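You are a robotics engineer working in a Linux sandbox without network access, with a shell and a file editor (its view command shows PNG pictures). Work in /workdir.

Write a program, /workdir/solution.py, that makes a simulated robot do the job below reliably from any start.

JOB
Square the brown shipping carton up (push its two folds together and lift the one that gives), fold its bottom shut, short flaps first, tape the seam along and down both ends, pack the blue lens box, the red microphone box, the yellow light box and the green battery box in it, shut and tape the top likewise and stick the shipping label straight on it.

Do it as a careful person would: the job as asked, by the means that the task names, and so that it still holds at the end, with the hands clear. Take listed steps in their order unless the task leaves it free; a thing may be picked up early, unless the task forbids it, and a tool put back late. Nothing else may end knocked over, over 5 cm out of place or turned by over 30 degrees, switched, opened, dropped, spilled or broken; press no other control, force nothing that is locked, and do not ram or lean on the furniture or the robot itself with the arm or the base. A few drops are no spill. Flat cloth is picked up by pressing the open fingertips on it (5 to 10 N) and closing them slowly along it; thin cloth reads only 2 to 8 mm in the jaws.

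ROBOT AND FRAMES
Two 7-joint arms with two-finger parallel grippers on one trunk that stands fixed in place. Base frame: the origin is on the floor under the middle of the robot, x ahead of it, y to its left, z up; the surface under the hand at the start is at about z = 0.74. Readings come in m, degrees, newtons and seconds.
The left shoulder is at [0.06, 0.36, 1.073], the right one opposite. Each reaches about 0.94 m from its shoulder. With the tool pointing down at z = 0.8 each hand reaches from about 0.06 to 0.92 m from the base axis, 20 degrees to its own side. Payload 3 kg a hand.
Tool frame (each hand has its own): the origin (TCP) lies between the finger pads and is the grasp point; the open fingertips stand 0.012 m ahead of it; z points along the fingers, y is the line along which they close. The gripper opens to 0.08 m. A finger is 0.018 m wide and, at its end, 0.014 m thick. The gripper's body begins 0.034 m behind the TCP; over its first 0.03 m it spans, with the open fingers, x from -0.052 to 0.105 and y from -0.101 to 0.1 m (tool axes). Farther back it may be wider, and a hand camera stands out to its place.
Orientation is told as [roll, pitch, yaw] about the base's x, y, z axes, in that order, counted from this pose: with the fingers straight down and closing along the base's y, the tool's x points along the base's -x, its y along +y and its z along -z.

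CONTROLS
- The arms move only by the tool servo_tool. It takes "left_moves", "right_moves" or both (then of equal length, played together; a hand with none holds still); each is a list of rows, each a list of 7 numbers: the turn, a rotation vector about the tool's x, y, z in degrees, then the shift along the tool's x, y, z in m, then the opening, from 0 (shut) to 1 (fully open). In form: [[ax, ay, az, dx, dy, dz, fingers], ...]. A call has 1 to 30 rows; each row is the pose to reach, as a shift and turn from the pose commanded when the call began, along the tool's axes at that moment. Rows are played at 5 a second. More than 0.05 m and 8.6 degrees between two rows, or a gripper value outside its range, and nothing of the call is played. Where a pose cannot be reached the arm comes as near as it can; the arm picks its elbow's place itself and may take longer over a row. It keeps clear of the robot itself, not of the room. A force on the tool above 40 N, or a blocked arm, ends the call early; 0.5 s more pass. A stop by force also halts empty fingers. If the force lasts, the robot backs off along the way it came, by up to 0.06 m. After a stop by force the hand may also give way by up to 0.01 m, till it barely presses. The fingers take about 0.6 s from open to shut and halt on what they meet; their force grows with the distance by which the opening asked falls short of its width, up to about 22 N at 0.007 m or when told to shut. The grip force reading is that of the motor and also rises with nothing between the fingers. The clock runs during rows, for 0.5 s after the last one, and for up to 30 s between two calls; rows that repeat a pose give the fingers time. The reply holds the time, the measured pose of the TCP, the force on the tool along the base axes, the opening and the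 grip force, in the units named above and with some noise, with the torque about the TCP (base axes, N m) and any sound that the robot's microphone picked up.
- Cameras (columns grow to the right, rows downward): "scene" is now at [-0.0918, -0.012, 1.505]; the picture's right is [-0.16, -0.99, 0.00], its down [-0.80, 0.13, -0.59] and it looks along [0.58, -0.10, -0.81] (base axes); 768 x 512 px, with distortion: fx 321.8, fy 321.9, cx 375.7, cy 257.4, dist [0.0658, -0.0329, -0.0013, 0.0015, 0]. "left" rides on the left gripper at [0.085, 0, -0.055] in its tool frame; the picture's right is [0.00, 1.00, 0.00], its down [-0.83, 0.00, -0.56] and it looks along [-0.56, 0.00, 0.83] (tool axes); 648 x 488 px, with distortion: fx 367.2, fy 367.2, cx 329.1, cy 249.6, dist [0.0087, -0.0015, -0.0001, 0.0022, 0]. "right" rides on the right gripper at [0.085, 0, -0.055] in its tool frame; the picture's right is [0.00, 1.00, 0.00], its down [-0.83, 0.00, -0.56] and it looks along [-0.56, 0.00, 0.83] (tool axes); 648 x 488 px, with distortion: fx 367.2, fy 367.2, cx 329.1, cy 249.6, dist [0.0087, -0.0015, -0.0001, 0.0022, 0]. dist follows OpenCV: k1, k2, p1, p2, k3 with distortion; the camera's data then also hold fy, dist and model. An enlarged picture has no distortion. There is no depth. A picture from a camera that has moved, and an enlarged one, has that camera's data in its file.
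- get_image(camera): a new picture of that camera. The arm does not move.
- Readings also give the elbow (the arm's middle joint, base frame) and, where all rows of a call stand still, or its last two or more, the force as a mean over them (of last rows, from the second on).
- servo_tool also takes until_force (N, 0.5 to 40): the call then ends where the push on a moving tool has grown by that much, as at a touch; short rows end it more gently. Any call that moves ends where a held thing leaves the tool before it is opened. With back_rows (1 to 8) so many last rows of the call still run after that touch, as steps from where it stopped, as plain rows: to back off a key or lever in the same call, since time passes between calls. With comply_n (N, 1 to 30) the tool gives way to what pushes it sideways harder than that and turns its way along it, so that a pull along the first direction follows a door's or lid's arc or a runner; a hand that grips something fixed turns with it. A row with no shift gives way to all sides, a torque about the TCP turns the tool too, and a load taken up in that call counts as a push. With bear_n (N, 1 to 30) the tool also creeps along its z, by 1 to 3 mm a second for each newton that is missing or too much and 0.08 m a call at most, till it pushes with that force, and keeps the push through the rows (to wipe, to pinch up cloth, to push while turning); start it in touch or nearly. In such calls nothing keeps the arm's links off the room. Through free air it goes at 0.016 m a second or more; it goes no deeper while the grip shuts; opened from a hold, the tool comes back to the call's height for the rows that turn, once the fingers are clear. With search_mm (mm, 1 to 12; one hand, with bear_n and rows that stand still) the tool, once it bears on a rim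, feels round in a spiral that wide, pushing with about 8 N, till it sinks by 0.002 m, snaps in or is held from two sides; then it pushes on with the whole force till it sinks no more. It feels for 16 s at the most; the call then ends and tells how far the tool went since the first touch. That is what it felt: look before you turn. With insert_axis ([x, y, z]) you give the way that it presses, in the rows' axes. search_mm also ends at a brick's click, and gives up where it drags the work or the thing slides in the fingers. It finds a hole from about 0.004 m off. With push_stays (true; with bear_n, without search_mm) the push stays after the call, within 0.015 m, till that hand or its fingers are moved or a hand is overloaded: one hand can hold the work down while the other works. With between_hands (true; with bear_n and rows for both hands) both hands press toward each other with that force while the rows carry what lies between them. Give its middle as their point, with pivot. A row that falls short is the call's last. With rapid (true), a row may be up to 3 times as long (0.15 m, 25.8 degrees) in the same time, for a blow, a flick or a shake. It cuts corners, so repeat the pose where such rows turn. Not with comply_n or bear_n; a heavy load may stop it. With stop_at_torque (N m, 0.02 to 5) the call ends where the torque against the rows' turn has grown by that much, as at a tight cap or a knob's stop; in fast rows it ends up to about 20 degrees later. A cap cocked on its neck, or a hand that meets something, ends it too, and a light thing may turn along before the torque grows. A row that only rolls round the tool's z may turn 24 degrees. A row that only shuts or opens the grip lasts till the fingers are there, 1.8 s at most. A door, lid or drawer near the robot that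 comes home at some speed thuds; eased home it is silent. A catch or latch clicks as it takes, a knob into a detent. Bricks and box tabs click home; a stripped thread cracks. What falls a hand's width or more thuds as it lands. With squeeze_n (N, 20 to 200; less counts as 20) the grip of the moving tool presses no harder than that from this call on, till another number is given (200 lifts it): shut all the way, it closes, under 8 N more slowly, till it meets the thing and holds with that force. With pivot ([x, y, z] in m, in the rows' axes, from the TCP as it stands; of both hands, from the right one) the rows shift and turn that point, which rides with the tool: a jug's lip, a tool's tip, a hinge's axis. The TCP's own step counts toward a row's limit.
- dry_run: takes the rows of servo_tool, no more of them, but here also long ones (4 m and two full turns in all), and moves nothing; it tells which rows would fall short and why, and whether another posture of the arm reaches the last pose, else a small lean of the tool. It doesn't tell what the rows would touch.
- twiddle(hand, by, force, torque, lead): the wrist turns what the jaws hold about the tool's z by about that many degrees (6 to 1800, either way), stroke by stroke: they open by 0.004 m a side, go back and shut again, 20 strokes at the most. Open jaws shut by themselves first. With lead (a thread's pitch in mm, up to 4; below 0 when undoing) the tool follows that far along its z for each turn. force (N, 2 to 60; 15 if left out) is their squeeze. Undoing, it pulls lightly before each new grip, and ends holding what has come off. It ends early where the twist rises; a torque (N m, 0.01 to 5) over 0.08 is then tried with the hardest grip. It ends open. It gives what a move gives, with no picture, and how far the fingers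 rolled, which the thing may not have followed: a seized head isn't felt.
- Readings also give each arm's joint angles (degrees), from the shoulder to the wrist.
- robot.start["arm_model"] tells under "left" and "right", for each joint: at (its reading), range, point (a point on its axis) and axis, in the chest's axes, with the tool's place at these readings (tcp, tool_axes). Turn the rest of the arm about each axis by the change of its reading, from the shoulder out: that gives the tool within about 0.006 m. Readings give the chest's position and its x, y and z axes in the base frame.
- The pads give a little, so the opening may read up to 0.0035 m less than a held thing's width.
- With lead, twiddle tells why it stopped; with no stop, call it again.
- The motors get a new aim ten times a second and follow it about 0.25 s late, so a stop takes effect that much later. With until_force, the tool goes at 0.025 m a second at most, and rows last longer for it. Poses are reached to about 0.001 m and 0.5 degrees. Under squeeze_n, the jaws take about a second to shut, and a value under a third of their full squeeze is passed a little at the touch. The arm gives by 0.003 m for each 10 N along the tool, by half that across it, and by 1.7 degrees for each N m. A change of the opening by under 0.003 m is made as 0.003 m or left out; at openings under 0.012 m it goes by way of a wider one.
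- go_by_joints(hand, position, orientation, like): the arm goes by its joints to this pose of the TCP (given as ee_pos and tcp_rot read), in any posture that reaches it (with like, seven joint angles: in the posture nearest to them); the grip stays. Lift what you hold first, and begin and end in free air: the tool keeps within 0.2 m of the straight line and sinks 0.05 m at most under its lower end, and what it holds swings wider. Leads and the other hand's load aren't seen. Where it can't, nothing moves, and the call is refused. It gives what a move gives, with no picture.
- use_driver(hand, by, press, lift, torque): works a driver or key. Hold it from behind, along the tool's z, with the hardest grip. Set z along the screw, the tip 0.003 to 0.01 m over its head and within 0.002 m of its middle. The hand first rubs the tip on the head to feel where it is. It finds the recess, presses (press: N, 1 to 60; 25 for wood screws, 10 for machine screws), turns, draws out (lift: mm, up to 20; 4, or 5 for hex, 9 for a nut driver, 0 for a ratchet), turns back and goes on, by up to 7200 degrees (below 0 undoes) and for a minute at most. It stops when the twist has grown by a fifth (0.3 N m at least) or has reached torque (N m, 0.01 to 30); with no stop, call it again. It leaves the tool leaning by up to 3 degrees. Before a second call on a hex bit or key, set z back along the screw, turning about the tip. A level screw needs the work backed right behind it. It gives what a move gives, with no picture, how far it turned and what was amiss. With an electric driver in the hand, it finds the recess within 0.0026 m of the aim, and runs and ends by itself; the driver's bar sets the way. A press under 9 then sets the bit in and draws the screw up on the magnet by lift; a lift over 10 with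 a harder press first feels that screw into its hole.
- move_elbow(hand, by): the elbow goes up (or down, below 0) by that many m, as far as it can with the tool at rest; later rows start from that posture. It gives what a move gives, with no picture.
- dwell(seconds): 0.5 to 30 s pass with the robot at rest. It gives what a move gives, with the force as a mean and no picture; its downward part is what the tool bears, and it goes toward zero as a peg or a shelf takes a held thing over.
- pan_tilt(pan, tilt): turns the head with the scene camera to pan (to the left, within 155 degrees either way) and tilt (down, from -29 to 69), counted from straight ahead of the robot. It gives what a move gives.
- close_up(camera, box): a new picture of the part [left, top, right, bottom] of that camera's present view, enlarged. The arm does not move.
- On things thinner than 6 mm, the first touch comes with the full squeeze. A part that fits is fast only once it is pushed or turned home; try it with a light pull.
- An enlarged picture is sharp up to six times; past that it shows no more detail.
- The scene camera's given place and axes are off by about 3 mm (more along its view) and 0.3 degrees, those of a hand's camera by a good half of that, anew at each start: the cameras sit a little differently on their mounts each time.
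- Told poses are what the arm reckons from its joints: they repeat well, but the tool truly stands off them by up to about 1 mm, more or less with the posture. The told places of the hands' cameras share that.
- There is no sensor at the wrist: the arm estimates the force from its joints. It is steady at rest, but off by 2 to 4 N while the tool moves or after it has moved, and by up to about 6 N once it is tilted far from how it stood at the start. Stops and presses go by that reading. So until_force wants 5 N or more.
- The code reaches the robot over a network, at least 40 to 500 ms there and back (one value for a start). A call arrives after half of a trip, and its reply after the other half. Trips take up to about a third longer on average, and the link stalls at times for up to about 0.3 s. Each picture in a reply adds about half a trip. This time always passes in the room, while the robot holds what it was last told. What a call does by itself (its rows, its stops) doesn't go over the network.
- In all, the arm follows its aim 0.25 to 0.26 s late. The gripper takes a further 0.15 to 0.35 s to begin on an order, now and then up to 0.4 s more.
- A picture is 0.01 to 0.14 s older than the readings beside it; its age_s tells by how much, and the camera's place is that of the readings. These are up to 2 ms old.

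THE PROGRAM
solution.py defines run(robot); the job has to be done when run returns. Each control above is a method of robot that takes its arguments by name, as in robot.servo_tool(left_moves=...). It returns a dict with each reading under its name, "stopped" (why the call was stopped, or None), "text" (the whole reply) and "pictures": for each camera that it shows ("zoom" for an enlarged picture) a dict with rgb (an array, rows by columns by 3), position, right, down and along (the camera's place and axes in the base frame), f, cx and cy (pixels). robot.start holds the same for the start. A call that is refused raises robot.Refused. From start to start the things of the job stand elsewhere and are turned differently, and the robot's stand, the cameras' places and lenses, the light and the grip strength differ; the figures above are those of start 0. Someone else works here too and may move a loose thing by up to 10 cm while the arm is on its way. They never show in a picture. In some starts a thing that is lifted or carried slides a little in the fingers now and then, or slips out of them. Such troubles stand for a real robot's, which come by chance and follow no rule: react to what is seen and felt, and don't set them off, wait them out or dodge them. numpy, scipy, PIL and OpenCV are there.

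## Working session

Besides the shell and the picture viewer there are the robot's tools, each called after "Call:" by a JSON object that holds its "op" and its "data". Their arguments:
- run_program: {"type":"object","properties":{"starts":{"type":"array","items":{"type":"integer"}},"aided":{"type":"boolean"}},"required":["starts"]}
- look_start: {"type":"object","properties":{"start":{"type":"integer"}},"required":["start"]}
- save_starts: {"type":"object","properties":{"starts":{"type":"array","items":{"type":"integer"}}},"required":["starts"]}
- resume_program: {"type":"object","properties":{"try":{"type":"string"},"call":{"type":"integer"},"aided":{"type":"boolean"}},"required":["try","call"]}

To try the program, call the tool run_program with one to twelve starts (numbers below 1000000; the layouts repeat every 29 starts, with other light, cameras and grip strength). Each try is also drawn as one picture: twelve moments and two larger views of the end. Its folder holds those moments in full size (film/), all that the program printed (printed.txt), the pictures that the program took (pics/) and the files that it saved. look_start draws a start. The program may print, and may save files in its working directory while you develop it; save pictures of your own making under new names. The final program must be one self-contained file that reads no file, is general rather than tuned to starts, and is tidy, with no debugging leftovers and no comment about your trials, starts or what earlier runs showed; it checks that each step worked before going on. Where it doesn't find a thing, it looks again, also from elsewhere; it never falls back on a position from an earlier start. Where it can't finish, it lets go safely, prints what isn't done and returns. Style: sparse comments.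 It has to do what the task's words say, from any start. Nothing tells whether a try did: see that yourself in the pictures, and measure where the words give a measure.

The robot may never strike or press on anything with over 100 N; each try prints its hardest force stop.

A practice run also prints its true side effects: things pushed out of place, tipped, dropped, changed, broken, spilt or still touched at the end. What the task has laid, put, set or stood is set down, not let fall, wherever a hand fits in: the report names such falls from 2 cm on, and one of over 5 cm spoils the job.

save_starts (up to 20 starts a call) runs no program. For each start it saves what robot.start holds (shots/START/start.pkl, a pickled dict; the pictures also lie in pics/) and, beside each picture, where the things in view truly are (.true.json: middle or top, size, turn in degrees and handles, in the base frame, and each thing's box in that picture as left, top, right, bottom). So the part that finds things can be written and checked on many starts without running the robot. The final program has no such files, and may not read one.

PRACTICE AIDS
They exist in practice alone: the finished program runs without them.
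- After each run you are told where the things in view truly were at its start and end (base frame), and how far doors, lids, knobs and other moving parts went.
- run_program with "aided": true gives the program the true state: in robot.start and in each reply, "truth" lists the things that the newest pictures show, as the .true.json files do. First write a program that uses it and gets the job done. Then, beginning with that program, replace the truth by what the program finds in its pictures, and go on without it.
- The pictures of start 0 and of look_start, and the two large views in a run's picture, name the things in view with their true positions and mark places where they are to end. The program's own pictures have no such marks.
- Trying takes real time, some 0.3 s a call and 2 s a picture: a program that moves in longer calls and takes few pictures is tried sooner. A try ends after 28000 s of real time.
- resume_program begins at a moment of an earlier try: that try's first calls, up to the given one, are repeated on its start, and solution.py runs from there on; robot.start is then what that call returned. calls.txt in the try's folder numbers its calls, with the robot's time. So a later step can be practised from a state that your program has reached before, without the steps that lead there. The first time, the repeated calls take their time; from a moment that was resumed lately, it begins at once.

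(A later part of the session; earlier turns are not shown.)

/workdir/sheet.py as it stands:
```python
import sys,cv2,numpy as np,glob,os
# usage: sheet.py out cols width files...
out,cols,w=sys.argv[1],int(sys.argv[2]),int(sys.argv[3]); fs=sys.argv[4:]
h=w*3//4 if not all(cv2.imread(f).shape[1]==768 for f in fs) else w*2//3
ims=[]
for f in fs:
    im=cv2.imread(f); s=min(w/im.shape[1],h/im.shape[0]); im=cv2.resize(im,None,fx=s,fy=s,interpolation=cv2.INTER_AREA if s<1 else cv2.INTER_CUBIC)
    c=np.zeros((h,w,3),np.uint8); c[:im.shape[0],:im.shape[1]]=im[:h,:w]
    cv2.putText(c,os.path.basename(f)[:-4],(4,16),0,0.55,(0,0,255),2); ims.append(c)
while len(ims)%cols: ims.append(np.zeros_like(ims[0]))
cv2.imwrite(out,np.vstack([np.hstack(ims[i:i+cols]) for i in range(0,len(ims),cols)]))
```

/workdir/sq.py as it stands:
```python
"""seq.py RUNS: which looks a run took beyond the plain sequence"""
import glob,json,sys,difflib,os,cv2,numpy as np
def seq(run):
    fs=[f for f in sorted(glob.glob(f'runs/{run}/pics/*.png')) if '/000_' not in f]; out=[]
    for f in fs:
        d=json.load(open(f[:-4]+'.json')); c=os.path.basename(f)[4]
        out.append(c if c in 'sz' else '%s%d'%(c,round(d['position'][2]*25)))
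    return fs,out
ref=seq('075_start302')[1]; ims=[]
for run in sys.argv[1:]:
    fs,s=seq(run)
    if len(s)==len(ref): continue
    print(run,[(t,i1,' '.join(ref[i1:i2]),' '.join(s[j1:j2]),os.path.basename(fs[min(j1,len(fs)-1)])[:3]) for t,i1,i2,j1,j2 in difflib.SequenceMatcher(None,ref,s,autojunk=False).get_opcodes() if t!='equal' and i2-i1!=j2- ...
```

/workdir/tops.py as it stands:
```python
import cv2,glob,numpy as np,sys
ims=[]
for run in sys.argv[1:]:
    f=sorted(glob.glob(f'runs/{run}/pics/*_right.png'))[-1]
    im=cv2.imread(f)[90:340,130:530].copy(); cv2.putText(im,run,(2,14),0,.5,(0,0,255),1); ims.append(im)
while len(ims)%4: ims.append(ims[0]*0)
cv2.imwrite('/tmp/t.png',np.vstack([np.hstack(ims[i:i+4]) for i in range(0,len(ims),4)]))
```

Call:
{"op": "resume_program", "data": {"try": "099_start337", "call": 302}}

```text
start 337: the program ran to its end; ended at 683 s after 40 calls; force stops 0; side effects: none; picture: runs/101_start337/film.png
truly, at the start (base frame, m): brown shipping carton middle [0.448, 0.054, 0.742], turned -86.0 degrees; blue lens box middle [0.524, 0.366, 0.766], turned -87.0 degrees; brown shipping carton inside top [0.404, 0.051, 0.823], turned -86.0 degrees; red microphone box middle [0.497, 0.278, 0.76], turned -3.0 degrees; yellow light box middle [0.391, 0.37, 0.759], turned 2.0 degrees; green battery box middle [0.373, 0.28, 0.758], turned -6.0 degrees; shipping label middle [0.504, -0.418, 0.825], turned -91.0 degrees; brown shipping carton back top flap middle [0.551, -0.099, 0.751], turned to 0.0 degrees (shut 90.0, open 0.0); carton leaflet middle [0.781, 0.048, 0.873], turned -108.0 degrees; shallow goods tray middle [0.446, 0.325, 0.747], turned -91.0 degrees; brown shipping carton back wall middle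 [0.46, -0.106, 0.751], turned to 178.0 degrees (shut 90.0, open 0.0); red tape gun middle [0.445, -0.293, 0.779], turned -1.0 degrees; brown shipping carton front top flap middle [0.539, 0.06, 0.742], turned to 0.0 degrees (shut 90.0, open 0.0); brown shipping carton left top flap middle [0.533, 0.09, 0.748], turned to 0.0 degrees (shut 90.0, open 0.0); label feeder middle [0.53, -0.418, 0.787], turned -91.0 degrees; brown shipping carton back bottom flap middle [0.369, -0.112, 0.751], turned to 0.0 degrees (shut 90.0, open 0.0)
truly, at the end (base frame, m): brown shipping carton middle [0.419, 0.173, 0.792], turned 0.0 degrees; shipping label middle [0.397, 0.053, 0.845], turned -90.0 degrees; brown shipping carton back top flap middle [0.423, 0.05, 0.843], turned to 90.1 degrees (shut 90.0, open 0.0); brown shipping carton front top flap middle [0.419, 0.133, 0.843], turned to 90.2 degrees (shut 90.0, open 0.0); brown shipping carton back wall middle [0.423, 0.01, 0.792], turned to 91.3 degrees (shut 90.0, open 0.0); brown shipping carton left top flap middle [0.35, 0.092, 0.839], turned to 89.9 degrees (shut 90.0, open 0.0); brown shipping carton right top flap middle [0.492, 0.091, 0.839], turned to 89.9 degrees (shut 90.0, open 0.0); shallow goods tray middle [0.446, 0.325, 0.747], turned -91.0 degrees; red tape gun middle [0.448, -0.292, 0.779], turned -1.0 degrees; brown shipping carton left wall middle [0.309, 0.091, 0.792], turned to 88.7 degrees (shut 90.0, open 0.0); brown shipping carton right wall middle [0.533, 0.092, 0.792], turned to 88.7 degrees (shut 90.0, open 0.0); brown shipping carton front bottom flap middle [0.419, 0.133, 0.742], turned to 90.0 degrees (shut 90.0, open 0.0); packing tool board middle [0.445, -0.355, 0.745], turned -91.0 degrees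; label feeder middle [0.53, -0.418, 0.787], turned -91.0 degrees; carton leaflet middle [0.781, 0.048, 0.873], turned -108.0 degrees
truly, parts that move: brown shipping carton back top flap turns from 90 (shut) to 0 (open) degrees: 0 at the start, -83.8 to 90.3 on the way, 90.1 at the end; brown shipping carton back wall turns from 90 (shut) to 0 (open) degrees: 178 at the start, 45 to 178 on the way, 91.3 at the end; brown shipping carton front top flap turns from 90 (shut) to 0 (open) degrees: 0 at the start, -84.1 to 90.3 on the way, 90.2 at the end; brown shipping carton left top flap turns from 90 (shut) to 0 (open) degrees: 0 at the start, 0 to 113.4 on the way, 89.9 at the end; brown shipping carton back bottom flap turns from 90 (shut) to 0 (open) degrees: 0 at the start, 0 to 90.3 on the way, 90 at the end; brown shipping carton left wall turns from 90 (shut) to 0 (open) degrees: 2 at the start, 2 to 135 on the way, 88.7 at the end; brown shipping carton left bottom flap turns from 90 (shut) to 0 (open) degrees: 0 at the start, 0 to 172 on the way, 89.7 at the end; brown shipping carton front bottom flap turns from 90 (shut) to 0 (open) degrees: 0 at the start, 0 to 90.4 on the way, 90 at the end
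None
taken
0.02 right hand would fall short: row 1 (row 1: the arm would meet the other arm; short by 0.02 m and 0.0 degrees; no clear posture reaches the last pose from here; it does with the tool turned by [-11.0, 0.0, -10.0] degrees about the base axes)
0.04 right hand would fall short: row 1 (row 1: the arm would meet the other arm; short by 0.04 m and 0.0 degrees; no clear posture reaches the last pose from here; it does with the tool turned by [-3.0, 7.0, -13.0] degrees about the base axes)
0.06 right hand would fall short: row 1 (row 1: the arm would meet the other arm; short by 0.06 m and 0.0 degrees; no clear posture reaches the last pose from here; it does with the tool turned by [-3.0, 7.0, -13.0] degrees about the base axes)
0.08 right hand would fall short: row 1 (row 1: the arm would meet the other arm; short by 0.08 m and 0.0 degrees; no clear posture reaches the last pose from here; it does with the tool turned by [7.0, 11.0, -8.0] degrees about the base axes)
again None Spot(at=array([0.3938, 0.0534, 0.845 ]), yaw=np.float64(-0.6571391322428468))
None
```

```bash
cd /workdir; grep -v '^   q' runs/101_start337/log.txt | cut -c1-230 | sed -n 1,70p; grep '^   q' runs/101_start337/log.txt | sed -n 22,27p
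```

```text
#1 609s __init__:666 L[0.42,0.282,1.033] F[1,-1,1] w80 R[0.422,-0.098,1.033] F[0,-1,-1] w80  
#4 611s seek:689 L[0.421,0.282,1.033] F[0,-1,0] w80 R[0.421,-0.099,1.033] F[2,1,1] w80  
   SEE carton 0.94 from guess [1. 2. 0.] err None (array([90, 90, 90, 90]), 0.2)
   SEE label 0.14 NONE
#7 614s park:713 L[0.42,0.482,1.064] F[0,0,2] w80 R[0.42,-0.099,1.033] F[1,1,1] w80  
#8 618s take_label:1183 L[0.42,0.482,1.064] F[1,-1,2] w80 R[0.417,-0.358,0.966] F[0,-1,-2] w40 q4!7  
#9 620s seek:689 L[0.42,0.483,1.063] F[1,0,1] w80 R[0.417,-0.356,0.936] F[-4,-1,-1] w40 q4!8  
   SEE label 0.83 from guess [-3.  0. -0.] err None 
#11 621s take_label:1198 L[0.42,0.483,1.063] F[1,0,1] w80 R[0.421,-0.416,0.832] F[-1,-1,-2] w40  
#12 623s take_label:1199 L[0.42,0.483,1.063] F[1,-1,1] w80 R[0.456,-0.417,0.832] F[-2,-3,-2] w40  
#13 629s take_label:1200 L[0.42,0.483,1.063] F[1,0,1] w80 R[0.459,-0.418,0.852] F[0,-3,2] w0  
#14 633s take_label:1201 L[0.42,0.483,1.063] F[1,1,1] w80 R[0.483,-0.418,0.986] F[-1,-2,-3] w0  
#15 639s lay_label:1223 L[0.42,0.483,1.063] F[1,0,1] w80 R[0.379,0.053,0.965] F[-2,-2,-1] w0  
#16 642s lay_label:1224 L[0.42,0.483,1.063] F[1,0,1] w80 R[0.358,0.053,0.883] F[-3,-3,-2] w0  
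#17 646s lay_label:1225 L[0.42,0.483,1.064] F[1,-1,1] w80 R[0.354,0.053,0.871] F[-2,-4,5] w0  
#18 648s lay_label:1226 L[0.42,0.483,1.063] F[1,0,1] w80 R[0.354,0.053,0.871] F[-2,-1,-2] w12  
#19 652s lay_label:1227 L[0.42,0.483,1.063] F[1,0,1] w80 R[0.296,0.052,0.895] F[0,-2,-3] w12  
#20 653s lay_label:1228 L[0.42,0.483,1.063] F[0,-1,1] w80 R[0.296,0.055,0.954] F[-2,-1,-3] w40  
   > right hand out of reach, approached as far as the arm can: row 3 (row 3: the arm would meet the other arm; short by 0.028 m and 0.0 degrees)
   SEE label 0.68 from guess [ 2.  1. -1.] err None 
#26 657s rise:677 L[0.42,0.483,1.1] F[1,0,0] w80 R[0.298,0.055,1.1] F[-2,-2,-3] w40  
#27 660s seek:689 L[0.421,0.282,1.033] F[1,0,0] w80 R[0.424,-0.097,1.034] F[0,1,1] w80  
   SEE carton 0.89 from guess [-3. -1. -0.] err None (array([90, 90, 90, 90]), 0.2)
   SEE label 0.79 from guess [ 5.  2. -1.] err None 
#30 662s park:713 L[0.418,0.482,1.063] F[2,-2,1] w80 R[0.423,-0.097,1.034] F[0,0,2] w80  
#31 664s press_label:1237 L[0.418,0.482,1.064] F[1,-1,0] w80 R[0.394,0.054,0.945] F[0,0,-1] w80  
#32 666s press_label:1239 L[0.418,0.482,1.063] F[1,0,0] w80 R[0.394,0.053,0.865] F[-1,0,1] w80  
#33 669s press_label:1240 L[0.418,0.482,1.063] F[1,0,0] w80 R[0.394,0.053,0.865] F[0,-2,-2] w80  
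#34 671s press_label:1239 L[0.418,0.482,1.063] F[1,0,0] w80 R[0.394,0.053,0.865] F[0,-2,-2] w42  
#35 674s press_label:1240 L[0.418,0.482,1.063] F[1,0,0] w80 R[0.394,0.053,0.865] F[-1,0,0] w42  
#36 676s press_label:1239 L[0.418,0.482,1.063] F[1,0,0] w80 R[0.394,0.053,0.865] F[-1,0,0] w0  
#37 679s press_label:1240 L[0.418,0.482,1.063] F[1,0,0] w80 R[0.394,0.053,0.865] F[0,0,-2] w0  
#38 680s press_label:1241 L[0.418,0.482,1.063] F[2,0,0] w80 R[0.394,0.054,0.965] F[-1,-1,-1] w0  
#39 682s seek:689 L[0.418,0.282,1.034] F[0,0,1] w80 R[0.42,-0.097,1.034] F[0,1,1] w80  
   SEE carton 0.89 from guess [0. 0. 0.] err None (array([90, 90, 90, 90]), 0.3)
   SEE label 0.80 from guess [ 0.  0. -0.] err None 
   q [-15, -25, -11, 144, 14, 69, -121, 0.0, 0.36, 1.39] [37, 17, 14, 131, -7, 33, -33, 0.18, -0.24, 1.35]
   q [-15, -25, -11, 144, 14, 69, -121, 0.0, 0.36, 1.39] [37, 17, 14, 131, -7, 33, -33, 0.18, -0.24, 1.35]
   q [-15, -25, -11, 144, 14, 69, -121, 0.0, 0.36, 1.39] [37, 17, 14, 131, -7, 33, -33, 0.18, -0.24, 1.35]
   q [-15, -25, -11, 144, 14, 69, -121, 0.0, 0.36, 1.39] [37, 17, 14, 131, -7, 33, -33, 0.18, -0.24, 1.35]
   q [-15, -25, -11, 144, 14, 69, -121, 0.0, 0.36, 1.39] [35, 5, 16, 129, -2, 46, -37, 0.14, -0.28, 1.38]
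   q [-2, -30, 6, 155, 28, 57, -102, -0.03, 0.35, 1.39] [30, -19, 2, 148, 26, 44, -76, 0.04, -0.37, 1.4]
```

```bash
cd /workdir; cat ends.py | head -30; python3 ends.py 099_start{362,337,338,339,340,341} && cp /tmp/s.png /tmp/s1.png; python3 ends.py 099_start{342,343,344,345,346,347} && cp /tmp/s.png /tmp/s2.png; python3 tops.py 099_start{362,338,339,340,341,342,343,344,345,346,347}; python3 sq.py 099_start{362,338,339,340,341,342,343,344,345,346,347}
```

```text
import cv2,glob,numpy as np,sys,re,json
rows=[]
for run in sys.argv[1:]:
    calls=sorted(glob.glob(f'runs/{run}/pics/*.json'))
    ims=[]
    for f in calls:
        if 'scene' in f or 'zoom' in f or 'true' in f: continue
        d=json.load(open(f)); z=d['position'][2]; al=d['along']
        if abs(abs(al[0])-.56)<.03 and abs(al[1])<.05 and abs(al[2]+.83)<.02 and min(abs(z-1.008),abs(z-1.087))<.004 and abs(d['position'][1])<.16:
            ims.append(cv2.resize(cv2.imread(f[:-5]+'.png')[110:230,250:410],None,fx=2,fy=2,interpolation=cv2.INTER_CUBIC))
    ims=(ims[-4:]+[np.zeros((240,320,3),np.uint8)]*4)[:4]; r=np.hstack(ims); cv2.putText(r,run,(2,14),0,.5,(0,0,255),1); rows.append(r)
cv2.imwrite('/tmp/s.png',np.vstack(rows))
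099_start362 [('insert', 9, '', 'l24', '041'), ('insert', 17, '', 'r25', '093'), ('replace', 46, 'l26 r26', 'r25', '287')]
099_start338 [('insert', 9, '', 'l23', '040'), ('insert', 17, '', 'r25', '088'), ('replace', 46, 'l26 r26', 'r25', '281')]
099_start339 [('insert', 9, '', 'l23', '043'), ('insert', 17, '', 'r25', '087'), ('insert', 49, '', 'r25', '288')]
099_start340 [('insert', 9, '', 'l23', '042'), ('insert', 17, '', 'r25', '086'), ('insert', 35, '', 'l26 r26 l24 l23', '208'), ('insert', 49, '', 'r25', '305')]
099_start341 [('insert', 9, '', 'l23', '040'), ('insert', 17, '', 'r25', '087'), ('insert', 49, '', 'r25', '289')]
099_start342 [('insert', 9, '', 'l24', '041'), ('insert', 17, '', 'l28 r28 r25', '098'), ('insert', 35, '', 'l24 l23', '215'), ('insert', 49, '', 'r25', '305')]
099_start343 [('insert', 9, '', 'l23', '042'), ('insert', 17, '', 'r25', '087'), ('insert', 49, '', 'r25', '290')]
099_start344 [('insert', 9, '', 'l24', '042'), ('insert', 17, '', 'r25', '086'), ('insert', 49, '', 'r25', '287')]
099_start345 [('insert', 9, '', 'l23', '042'), ('insert', 17, '', 'r25', '090'), ('insert', 35, '', 'l26 r26 l24 l23 l26 r26 l24 l23', '211'), ('insert', 49, '', 'r25', '328')]
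099_start346 [('insert', 9, '', 'l23', '042'), ('insert', 17, '', 'r25', '089'), ('insert', 49, '', 'r25', '291')]
099_start347 [('insert', 9, '', 'l23', '040'), ('insert', 17, '', 'r25', '092'), ('insert', 49, '', 'r25', '302')]
```

View /tmp/s1.png

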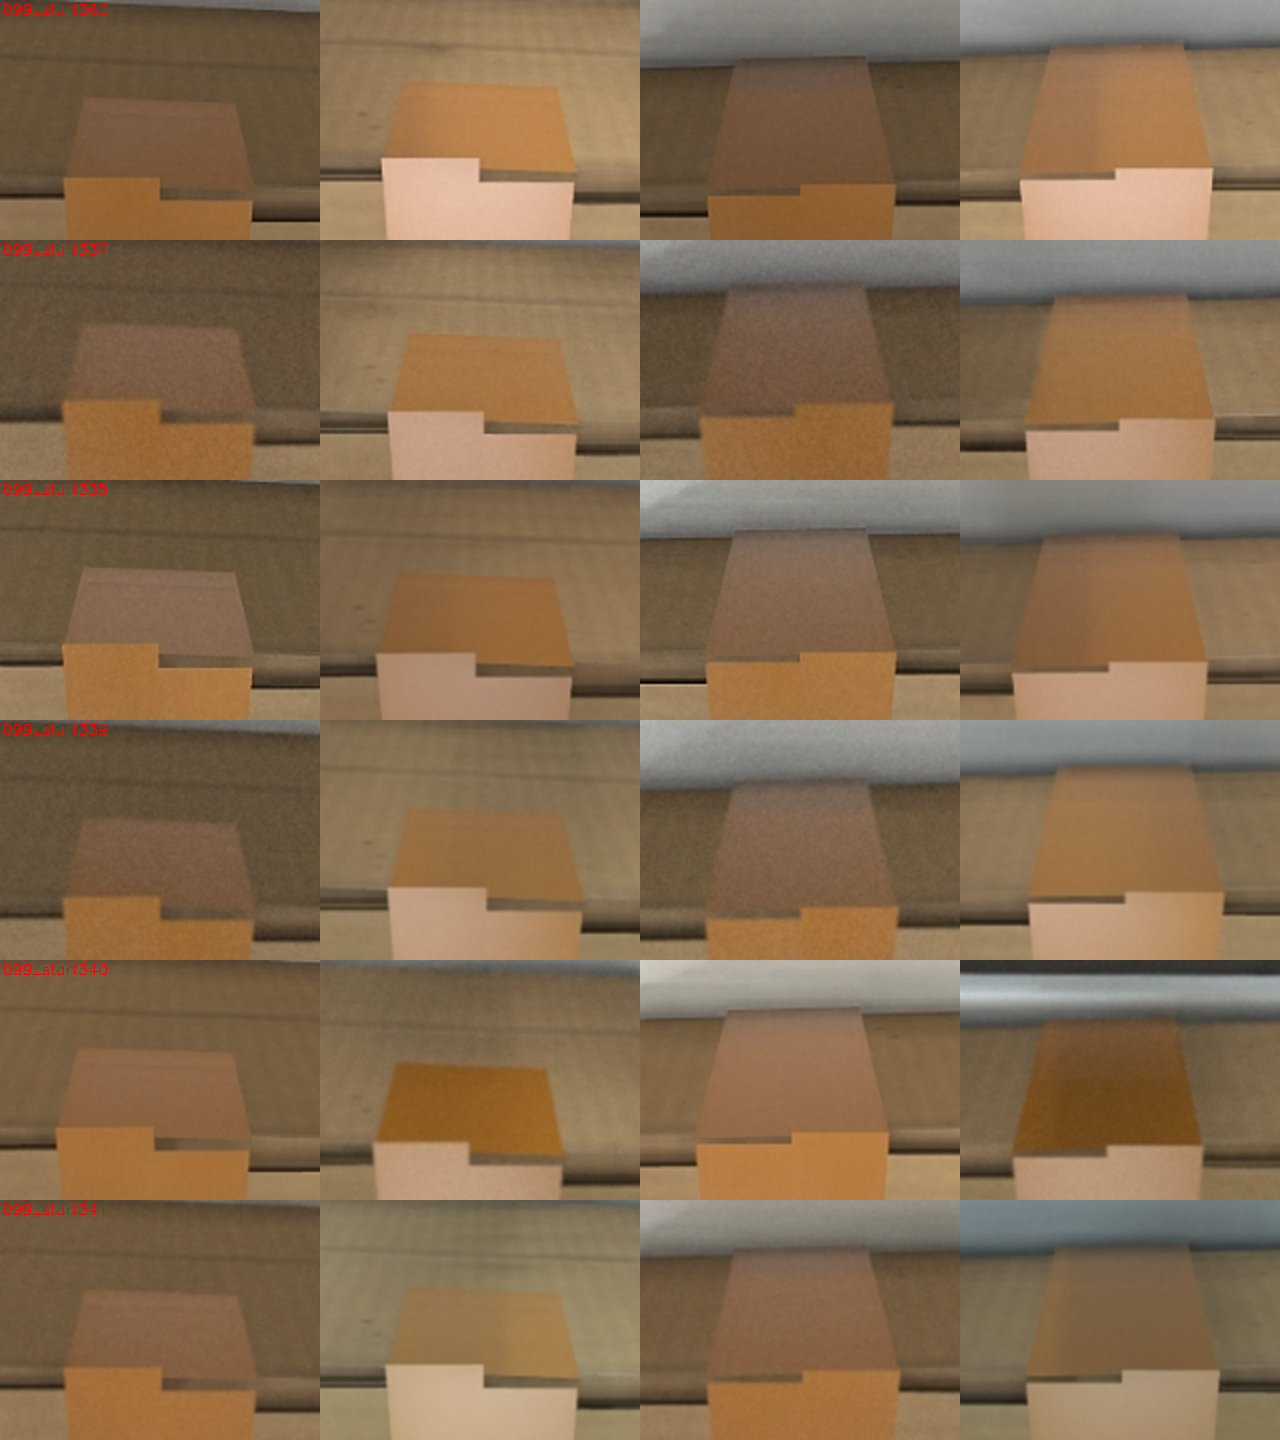

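View /tmp/s2.png

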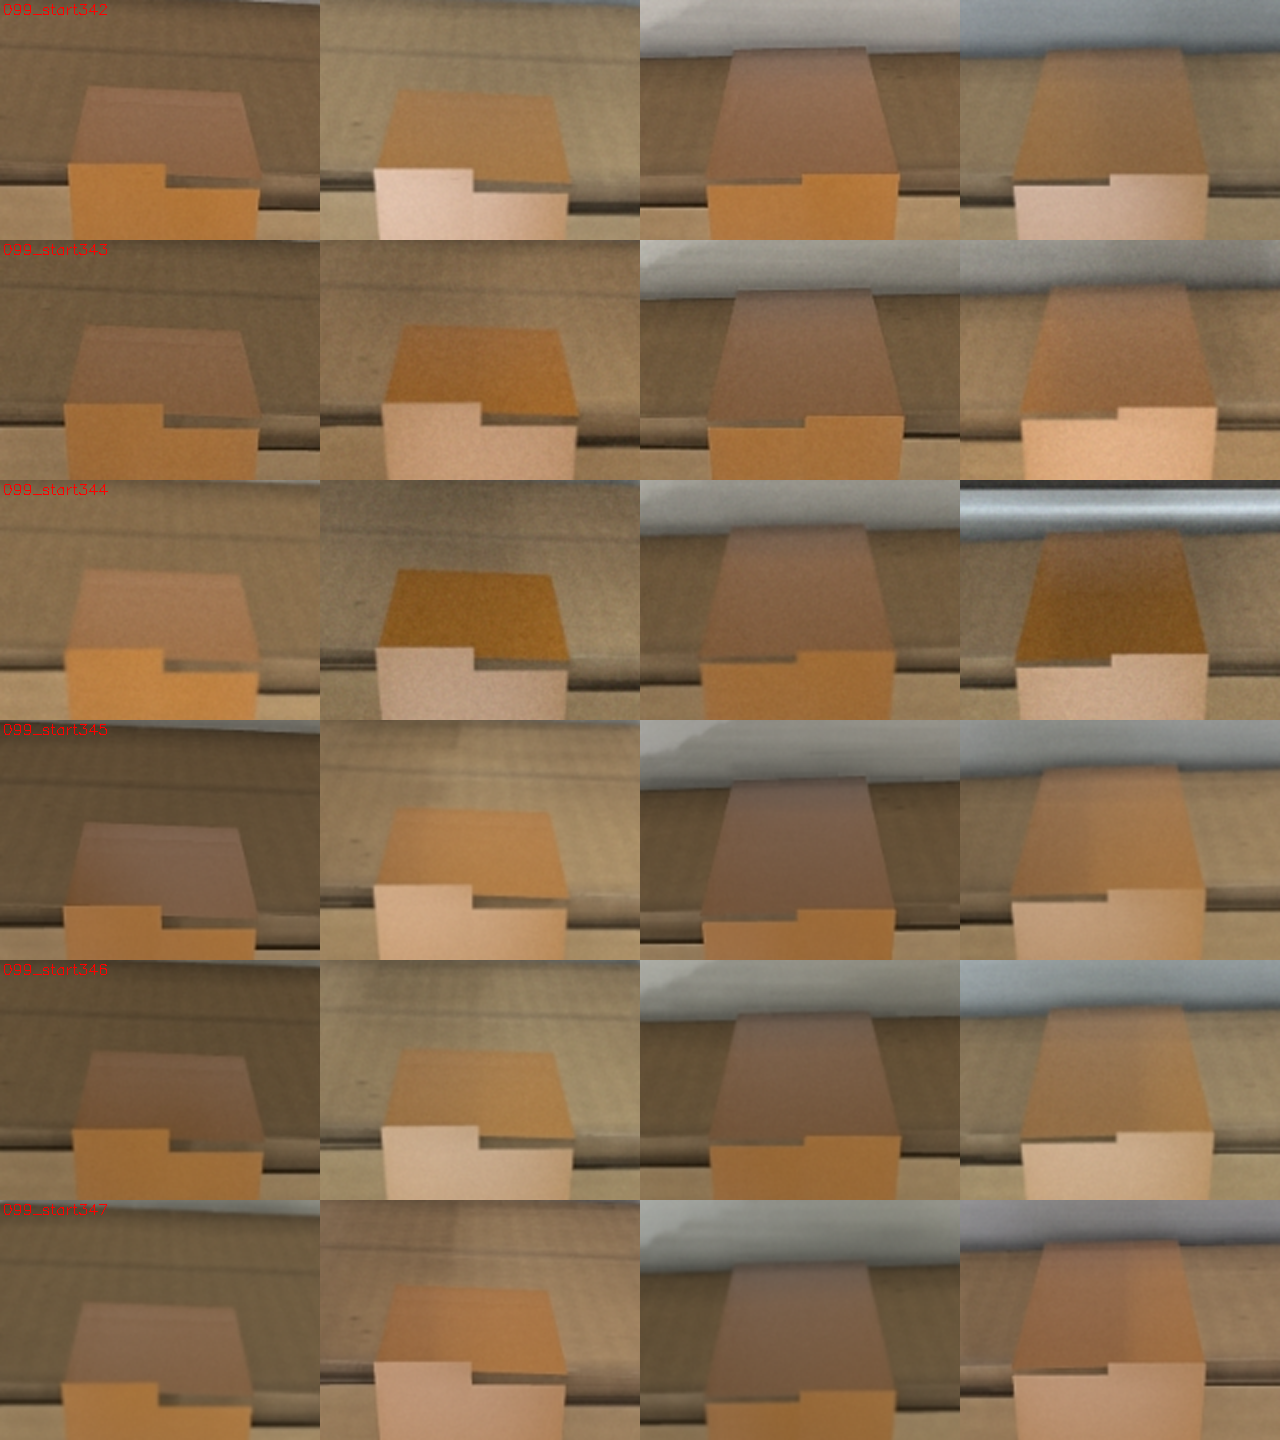

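View /tmp/t.png

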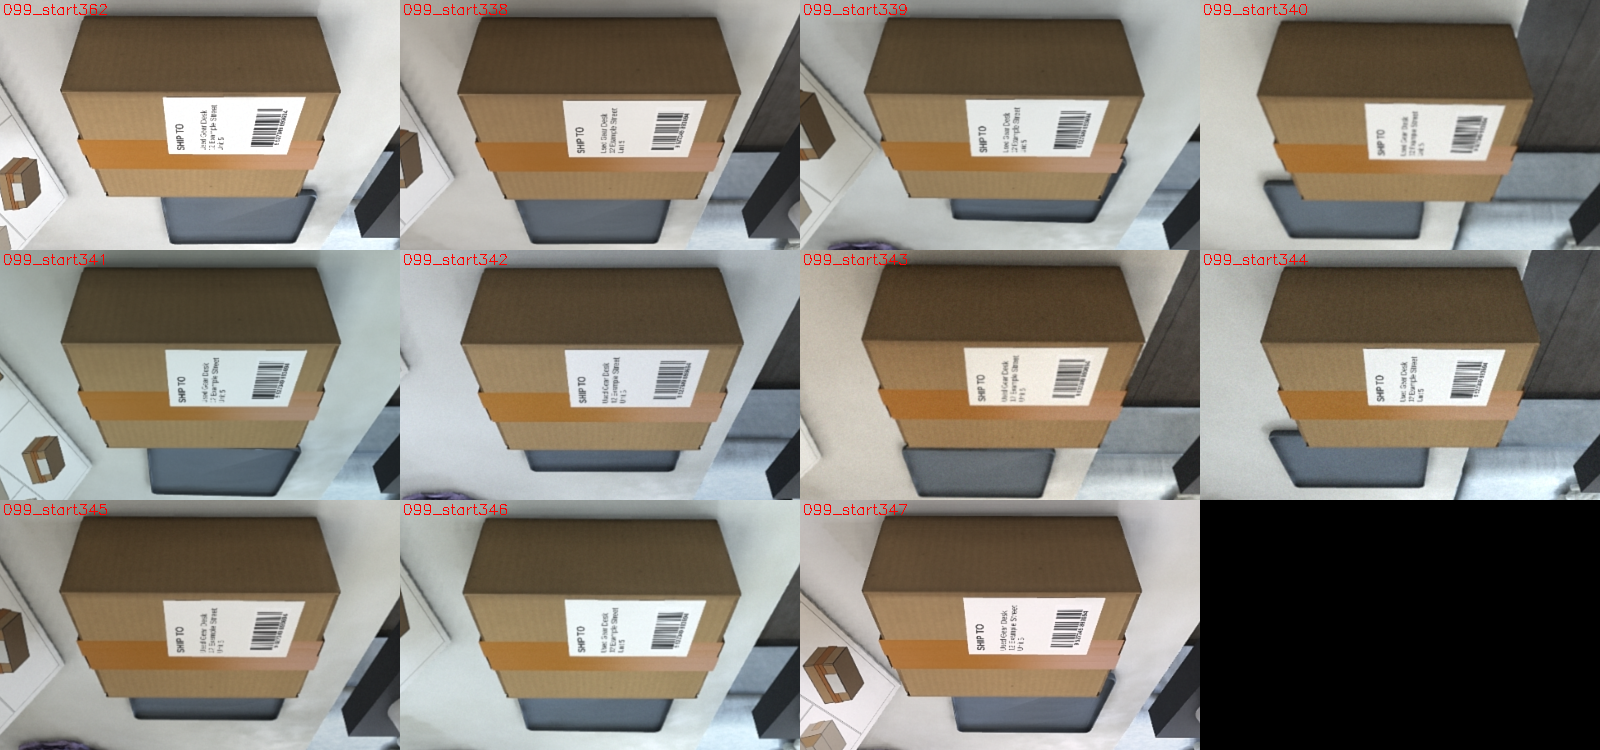

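```bash
cd /workdir; for r in 340 342 345; do echo $r; ls runs/099_start$r/pics | grep png | awk -F_ '$1>=165 && $1<=300' | tr '\n' ' '; echo; done; ls runs/099_start342/pics | grep png | awk -F_ '$1>=60 && $1<=165' | tr '\n' ' '
```

```text
340
165_right.png 171_left.png 172_right.png 178_left.png 180_left.png 191_left.png 196_left.png 198_left.png 208_left.png 209_right.png 214_left.png 216_left.png 227_left.png 232_left.png 234_left.png 245_left.png 249_left.png 251_left.png 263_left.png 266_left.png 267_right.png 288_left.png 289_right.png 298_left.png 299_right.png 
342
179_left.png 180_right.png 186_left.png 187_right.png 193_left.png 195_left.png 206_left.png 211_left.png 213_left.png 215_left.png 217_left.png 228_left.png 232_left.png 235_left.png 246_left.png 251_left.png 253_left.png 264_left.png 267_left.png 268_right.png 288_left.png 289_right.png 298_left.png 299_right.png 
345
166_left.png 167_right.png 173_left.png 174_right.png 180_left.png 182_left.png 193_left.png 198_left.png 200_left.png 211_left.png 212_right.png 217_left.png 219_left.png 230_left.png 231_right.png 237_left.png 239_left.png 250_left.png 254_left.png 256_left.png 267_left.png 271_left.png 273_left.png 284_left.png 287_left.png 288_right.png 
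066_left.png 067_right.png 078_left.png 079_right.png 086_left.png 087_right.png 098_left.png 099_right.png 103_right.png 105_right.png 107_right.png 111_right.png 113_right.png 122_right.png 156_left.png 157_right.png 159_left.png 163_right.png 
```

```bash
cd /workdir; A=runs/099_start340/pics; B=runs/099_start342/pics; C=runs/099_start345/pics; python3 sheet.py /tmp/a.png 6 330 $A/196_left.png $A/198_left.png $A/208_left.png $A/214_left.png $A/216_left.png $A/266_left.png  $B/211_left.png $B/213_left.png $B/215_left.png $B/217_left.png $B/228_left.png $B/267_left.png $C/200_left.png $C/211_left.png $C/217_left.png $C/230_left.png $C/237_left.png $C/287_left.png $B/066_left.png $B/078_left.png $B/086_left.png $B/098_left.png $B/186_left.png $B/187_right.png
```

```text
(no output)
```

View /tmp/a.png

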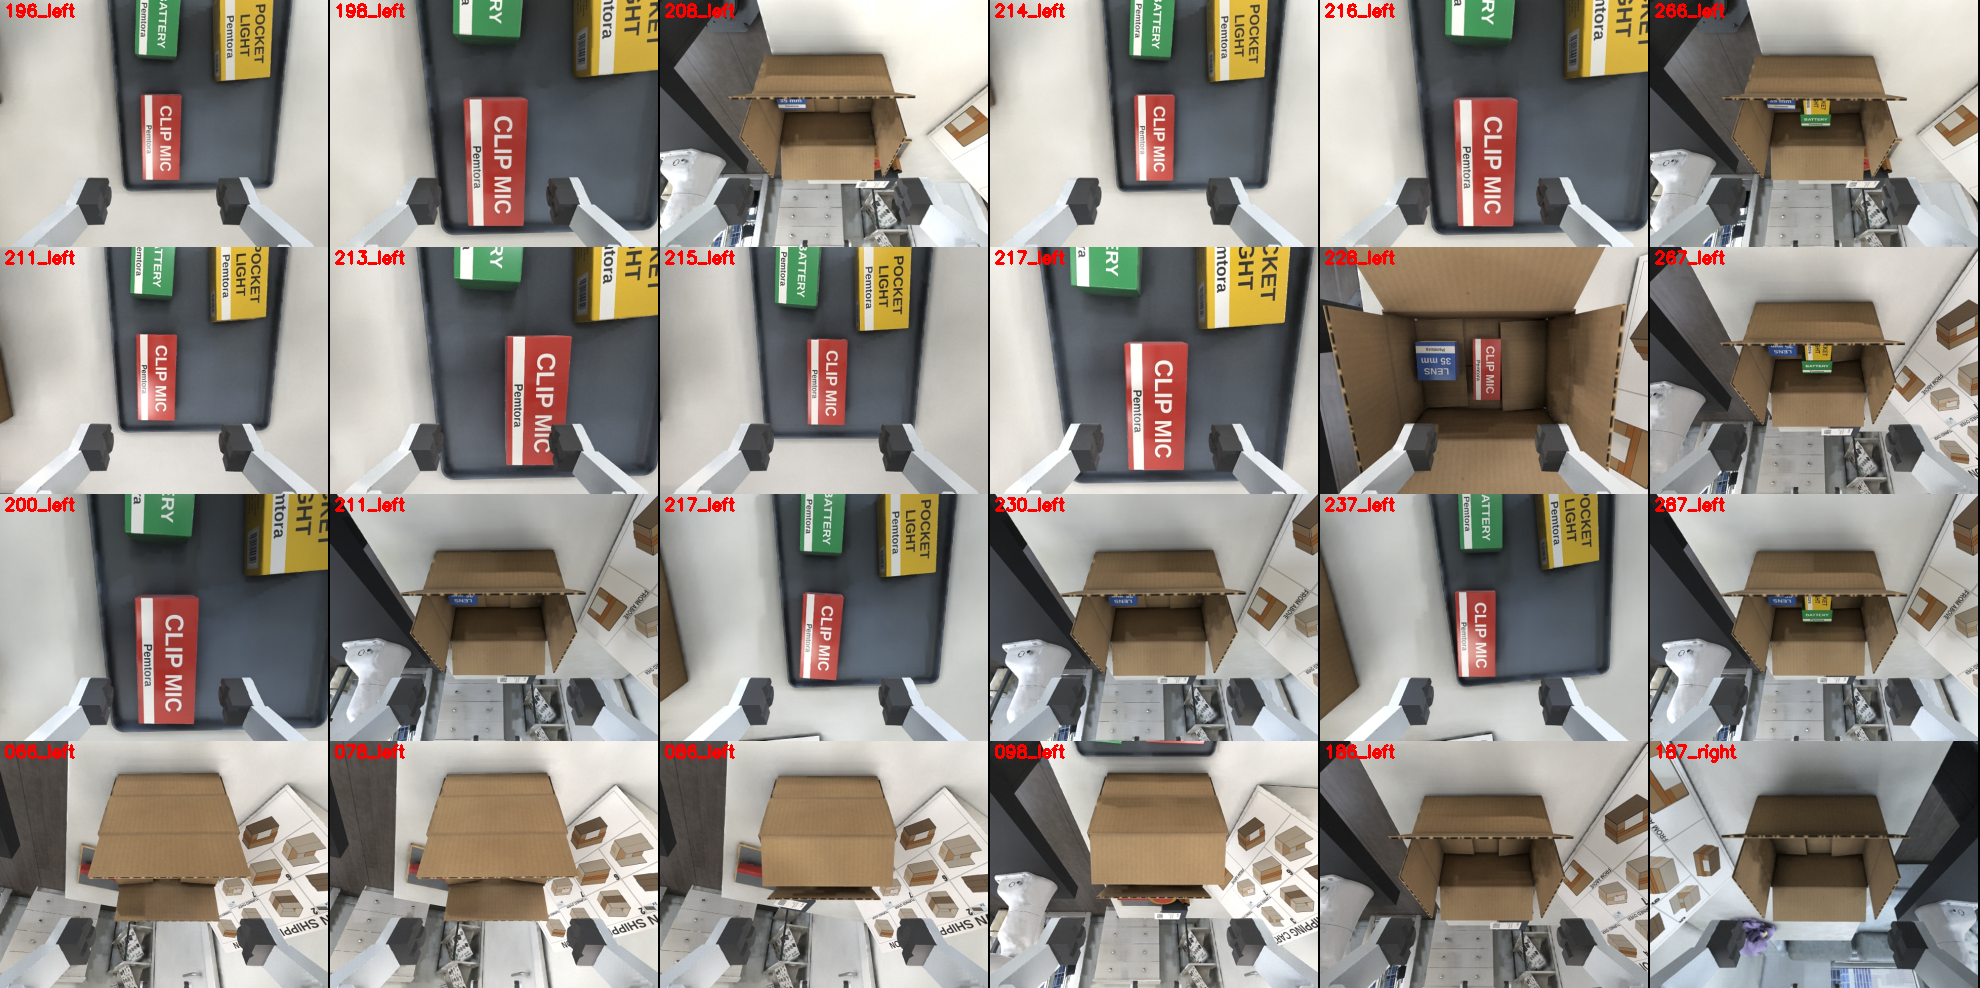

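```bash
cd /workdir; python3 - <<'EOF'
import glob,re
for r in (340,345,346):
    L=[l.split() for l in open(f'runs/099_start{r}/calls.txt')]
    fs=[f.split('/')[-1][:-4] for f in sorted(glob.glob(f'runs/099_start{r}/pics/*.png')) if '/000_' not in f]
    i=0; out=[]; t0=0
    for l in L:
        t=float(l[1]); s=''
        if l[3] in('get_image','close_up'): s=fs[i]; i+=1
        out.append((int(l[0]),'%s:%.1f'%(s or l[3][:2],t-t0))); t0=t
    print(r,' '.join(s for n,s in out if 158<n<225))
EOF
```

```text
340 se:1.0 se:3.8 se:2.1 196_left:0.1 se:1.4 198_left:0.1 se:3.0 se:2.1 se:1.2 se:2.7 se:0.8 se:1.9 se:3.2 go:1.7 208_left:0.3 209_right:0.2 se:2.0 se:3.3 se:1.2 go:1.9 214_left:0.2 se:1.4 216_left:0.1 se:3.0 se:2.1 se:1.3 se:1.8 se:3.3 se:2.2 se:4.5 se:1.8 se:3.5 227_left:0.1 se:1.0 se:3.0 se:1.3 232_left:0.1 se:1.4 234_left:0.1 se:3.6 se:2.1 se:1.2 se:1.9 se:3.2 se:2.3 se:3.2 se:1.9 se:3.0 245_left:0.1 se:1.0 se:2.0 se:1.3 249_left:0.1 se:1.4 251_left:0.2 se:3.0 se:2.1 se:1.2 se:1.9 se:2.6 go:1.4 se:2.2 se:3.3 se:1.8 se:3.2 263_left:0.2
345 se:4.1 193_left:0.2 se:1.0 se:3.1 se:1.3 198_left:0.2 se:1.5 200_left:0.1 se:3.1 se:1.9 se:1.3 se:1.7 se:1.9 se:0.9 se:1.9 se:3.5 go:1.5 211_left:0.2 212_right:0.4 se:2.7 se:3.3 se:1.3 go:1.7 217_left:0.2 se:1.4 219_left:0.2 se:3.1 se:2.1 se:1.3 se:1.3 se:2.3 se:0.9 se:2.0 se:3.5 go:1.5 230_left:0.2 231_right:0.4 se:1.9 se:3.2 se:1.3 go:1.5 237_left:0.2 se:1.5 239_left:0.1 se:3.1 se:2.1 se:1.2 se:1.9 se:3.1 se:2.3 se:4.5 se:2.1 se:3.5 250_left:0.1 se:1.1 se:3.1 se:1.2 254_left:0.2 se:1.5 256_left:0.2 se:3.0 se:2.1 se:1.3 se:2.0 se:3.3 se:2.3
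346 se:1.6 197_left:0.4 se:1.9 199_left:0.5 se:3.5 se:2.4 se:1.6 se:2.2 se:3.6 go:1.7 se:2.6 se:4.7 se:2.4 se:4.0 211_left:0.5 se:1.5 se:3.4 se:1.6 go:1.7 216_left:0.5 se:1.9 219_left:0.5 se:4.0 se:2.5 se:1.5 se:2.3 se:3.6 se:2.6 se:3.6 se:2.2 se:3.5 230_left:0.5 se:1.5 se:2.5 se:1.5 234_left:0.4 se:1.8 236_left:0.5 se:3.5 se:2.3 se:1.6 se:2.4 se:3.8 se:2.7 se:3.6 se:2.2 se:3.5 247_left:0.4 se:3.4 go:2.3 250_left:0.5 251_right:0.8 se:3.0 go:1.6 se:2.4 se:3.2 go:2.4 se:1.9 se:3.6 se:2.2 se:3.9 se:3.3 se:2.6 se:3.6 se:1.9 se:3.2
```

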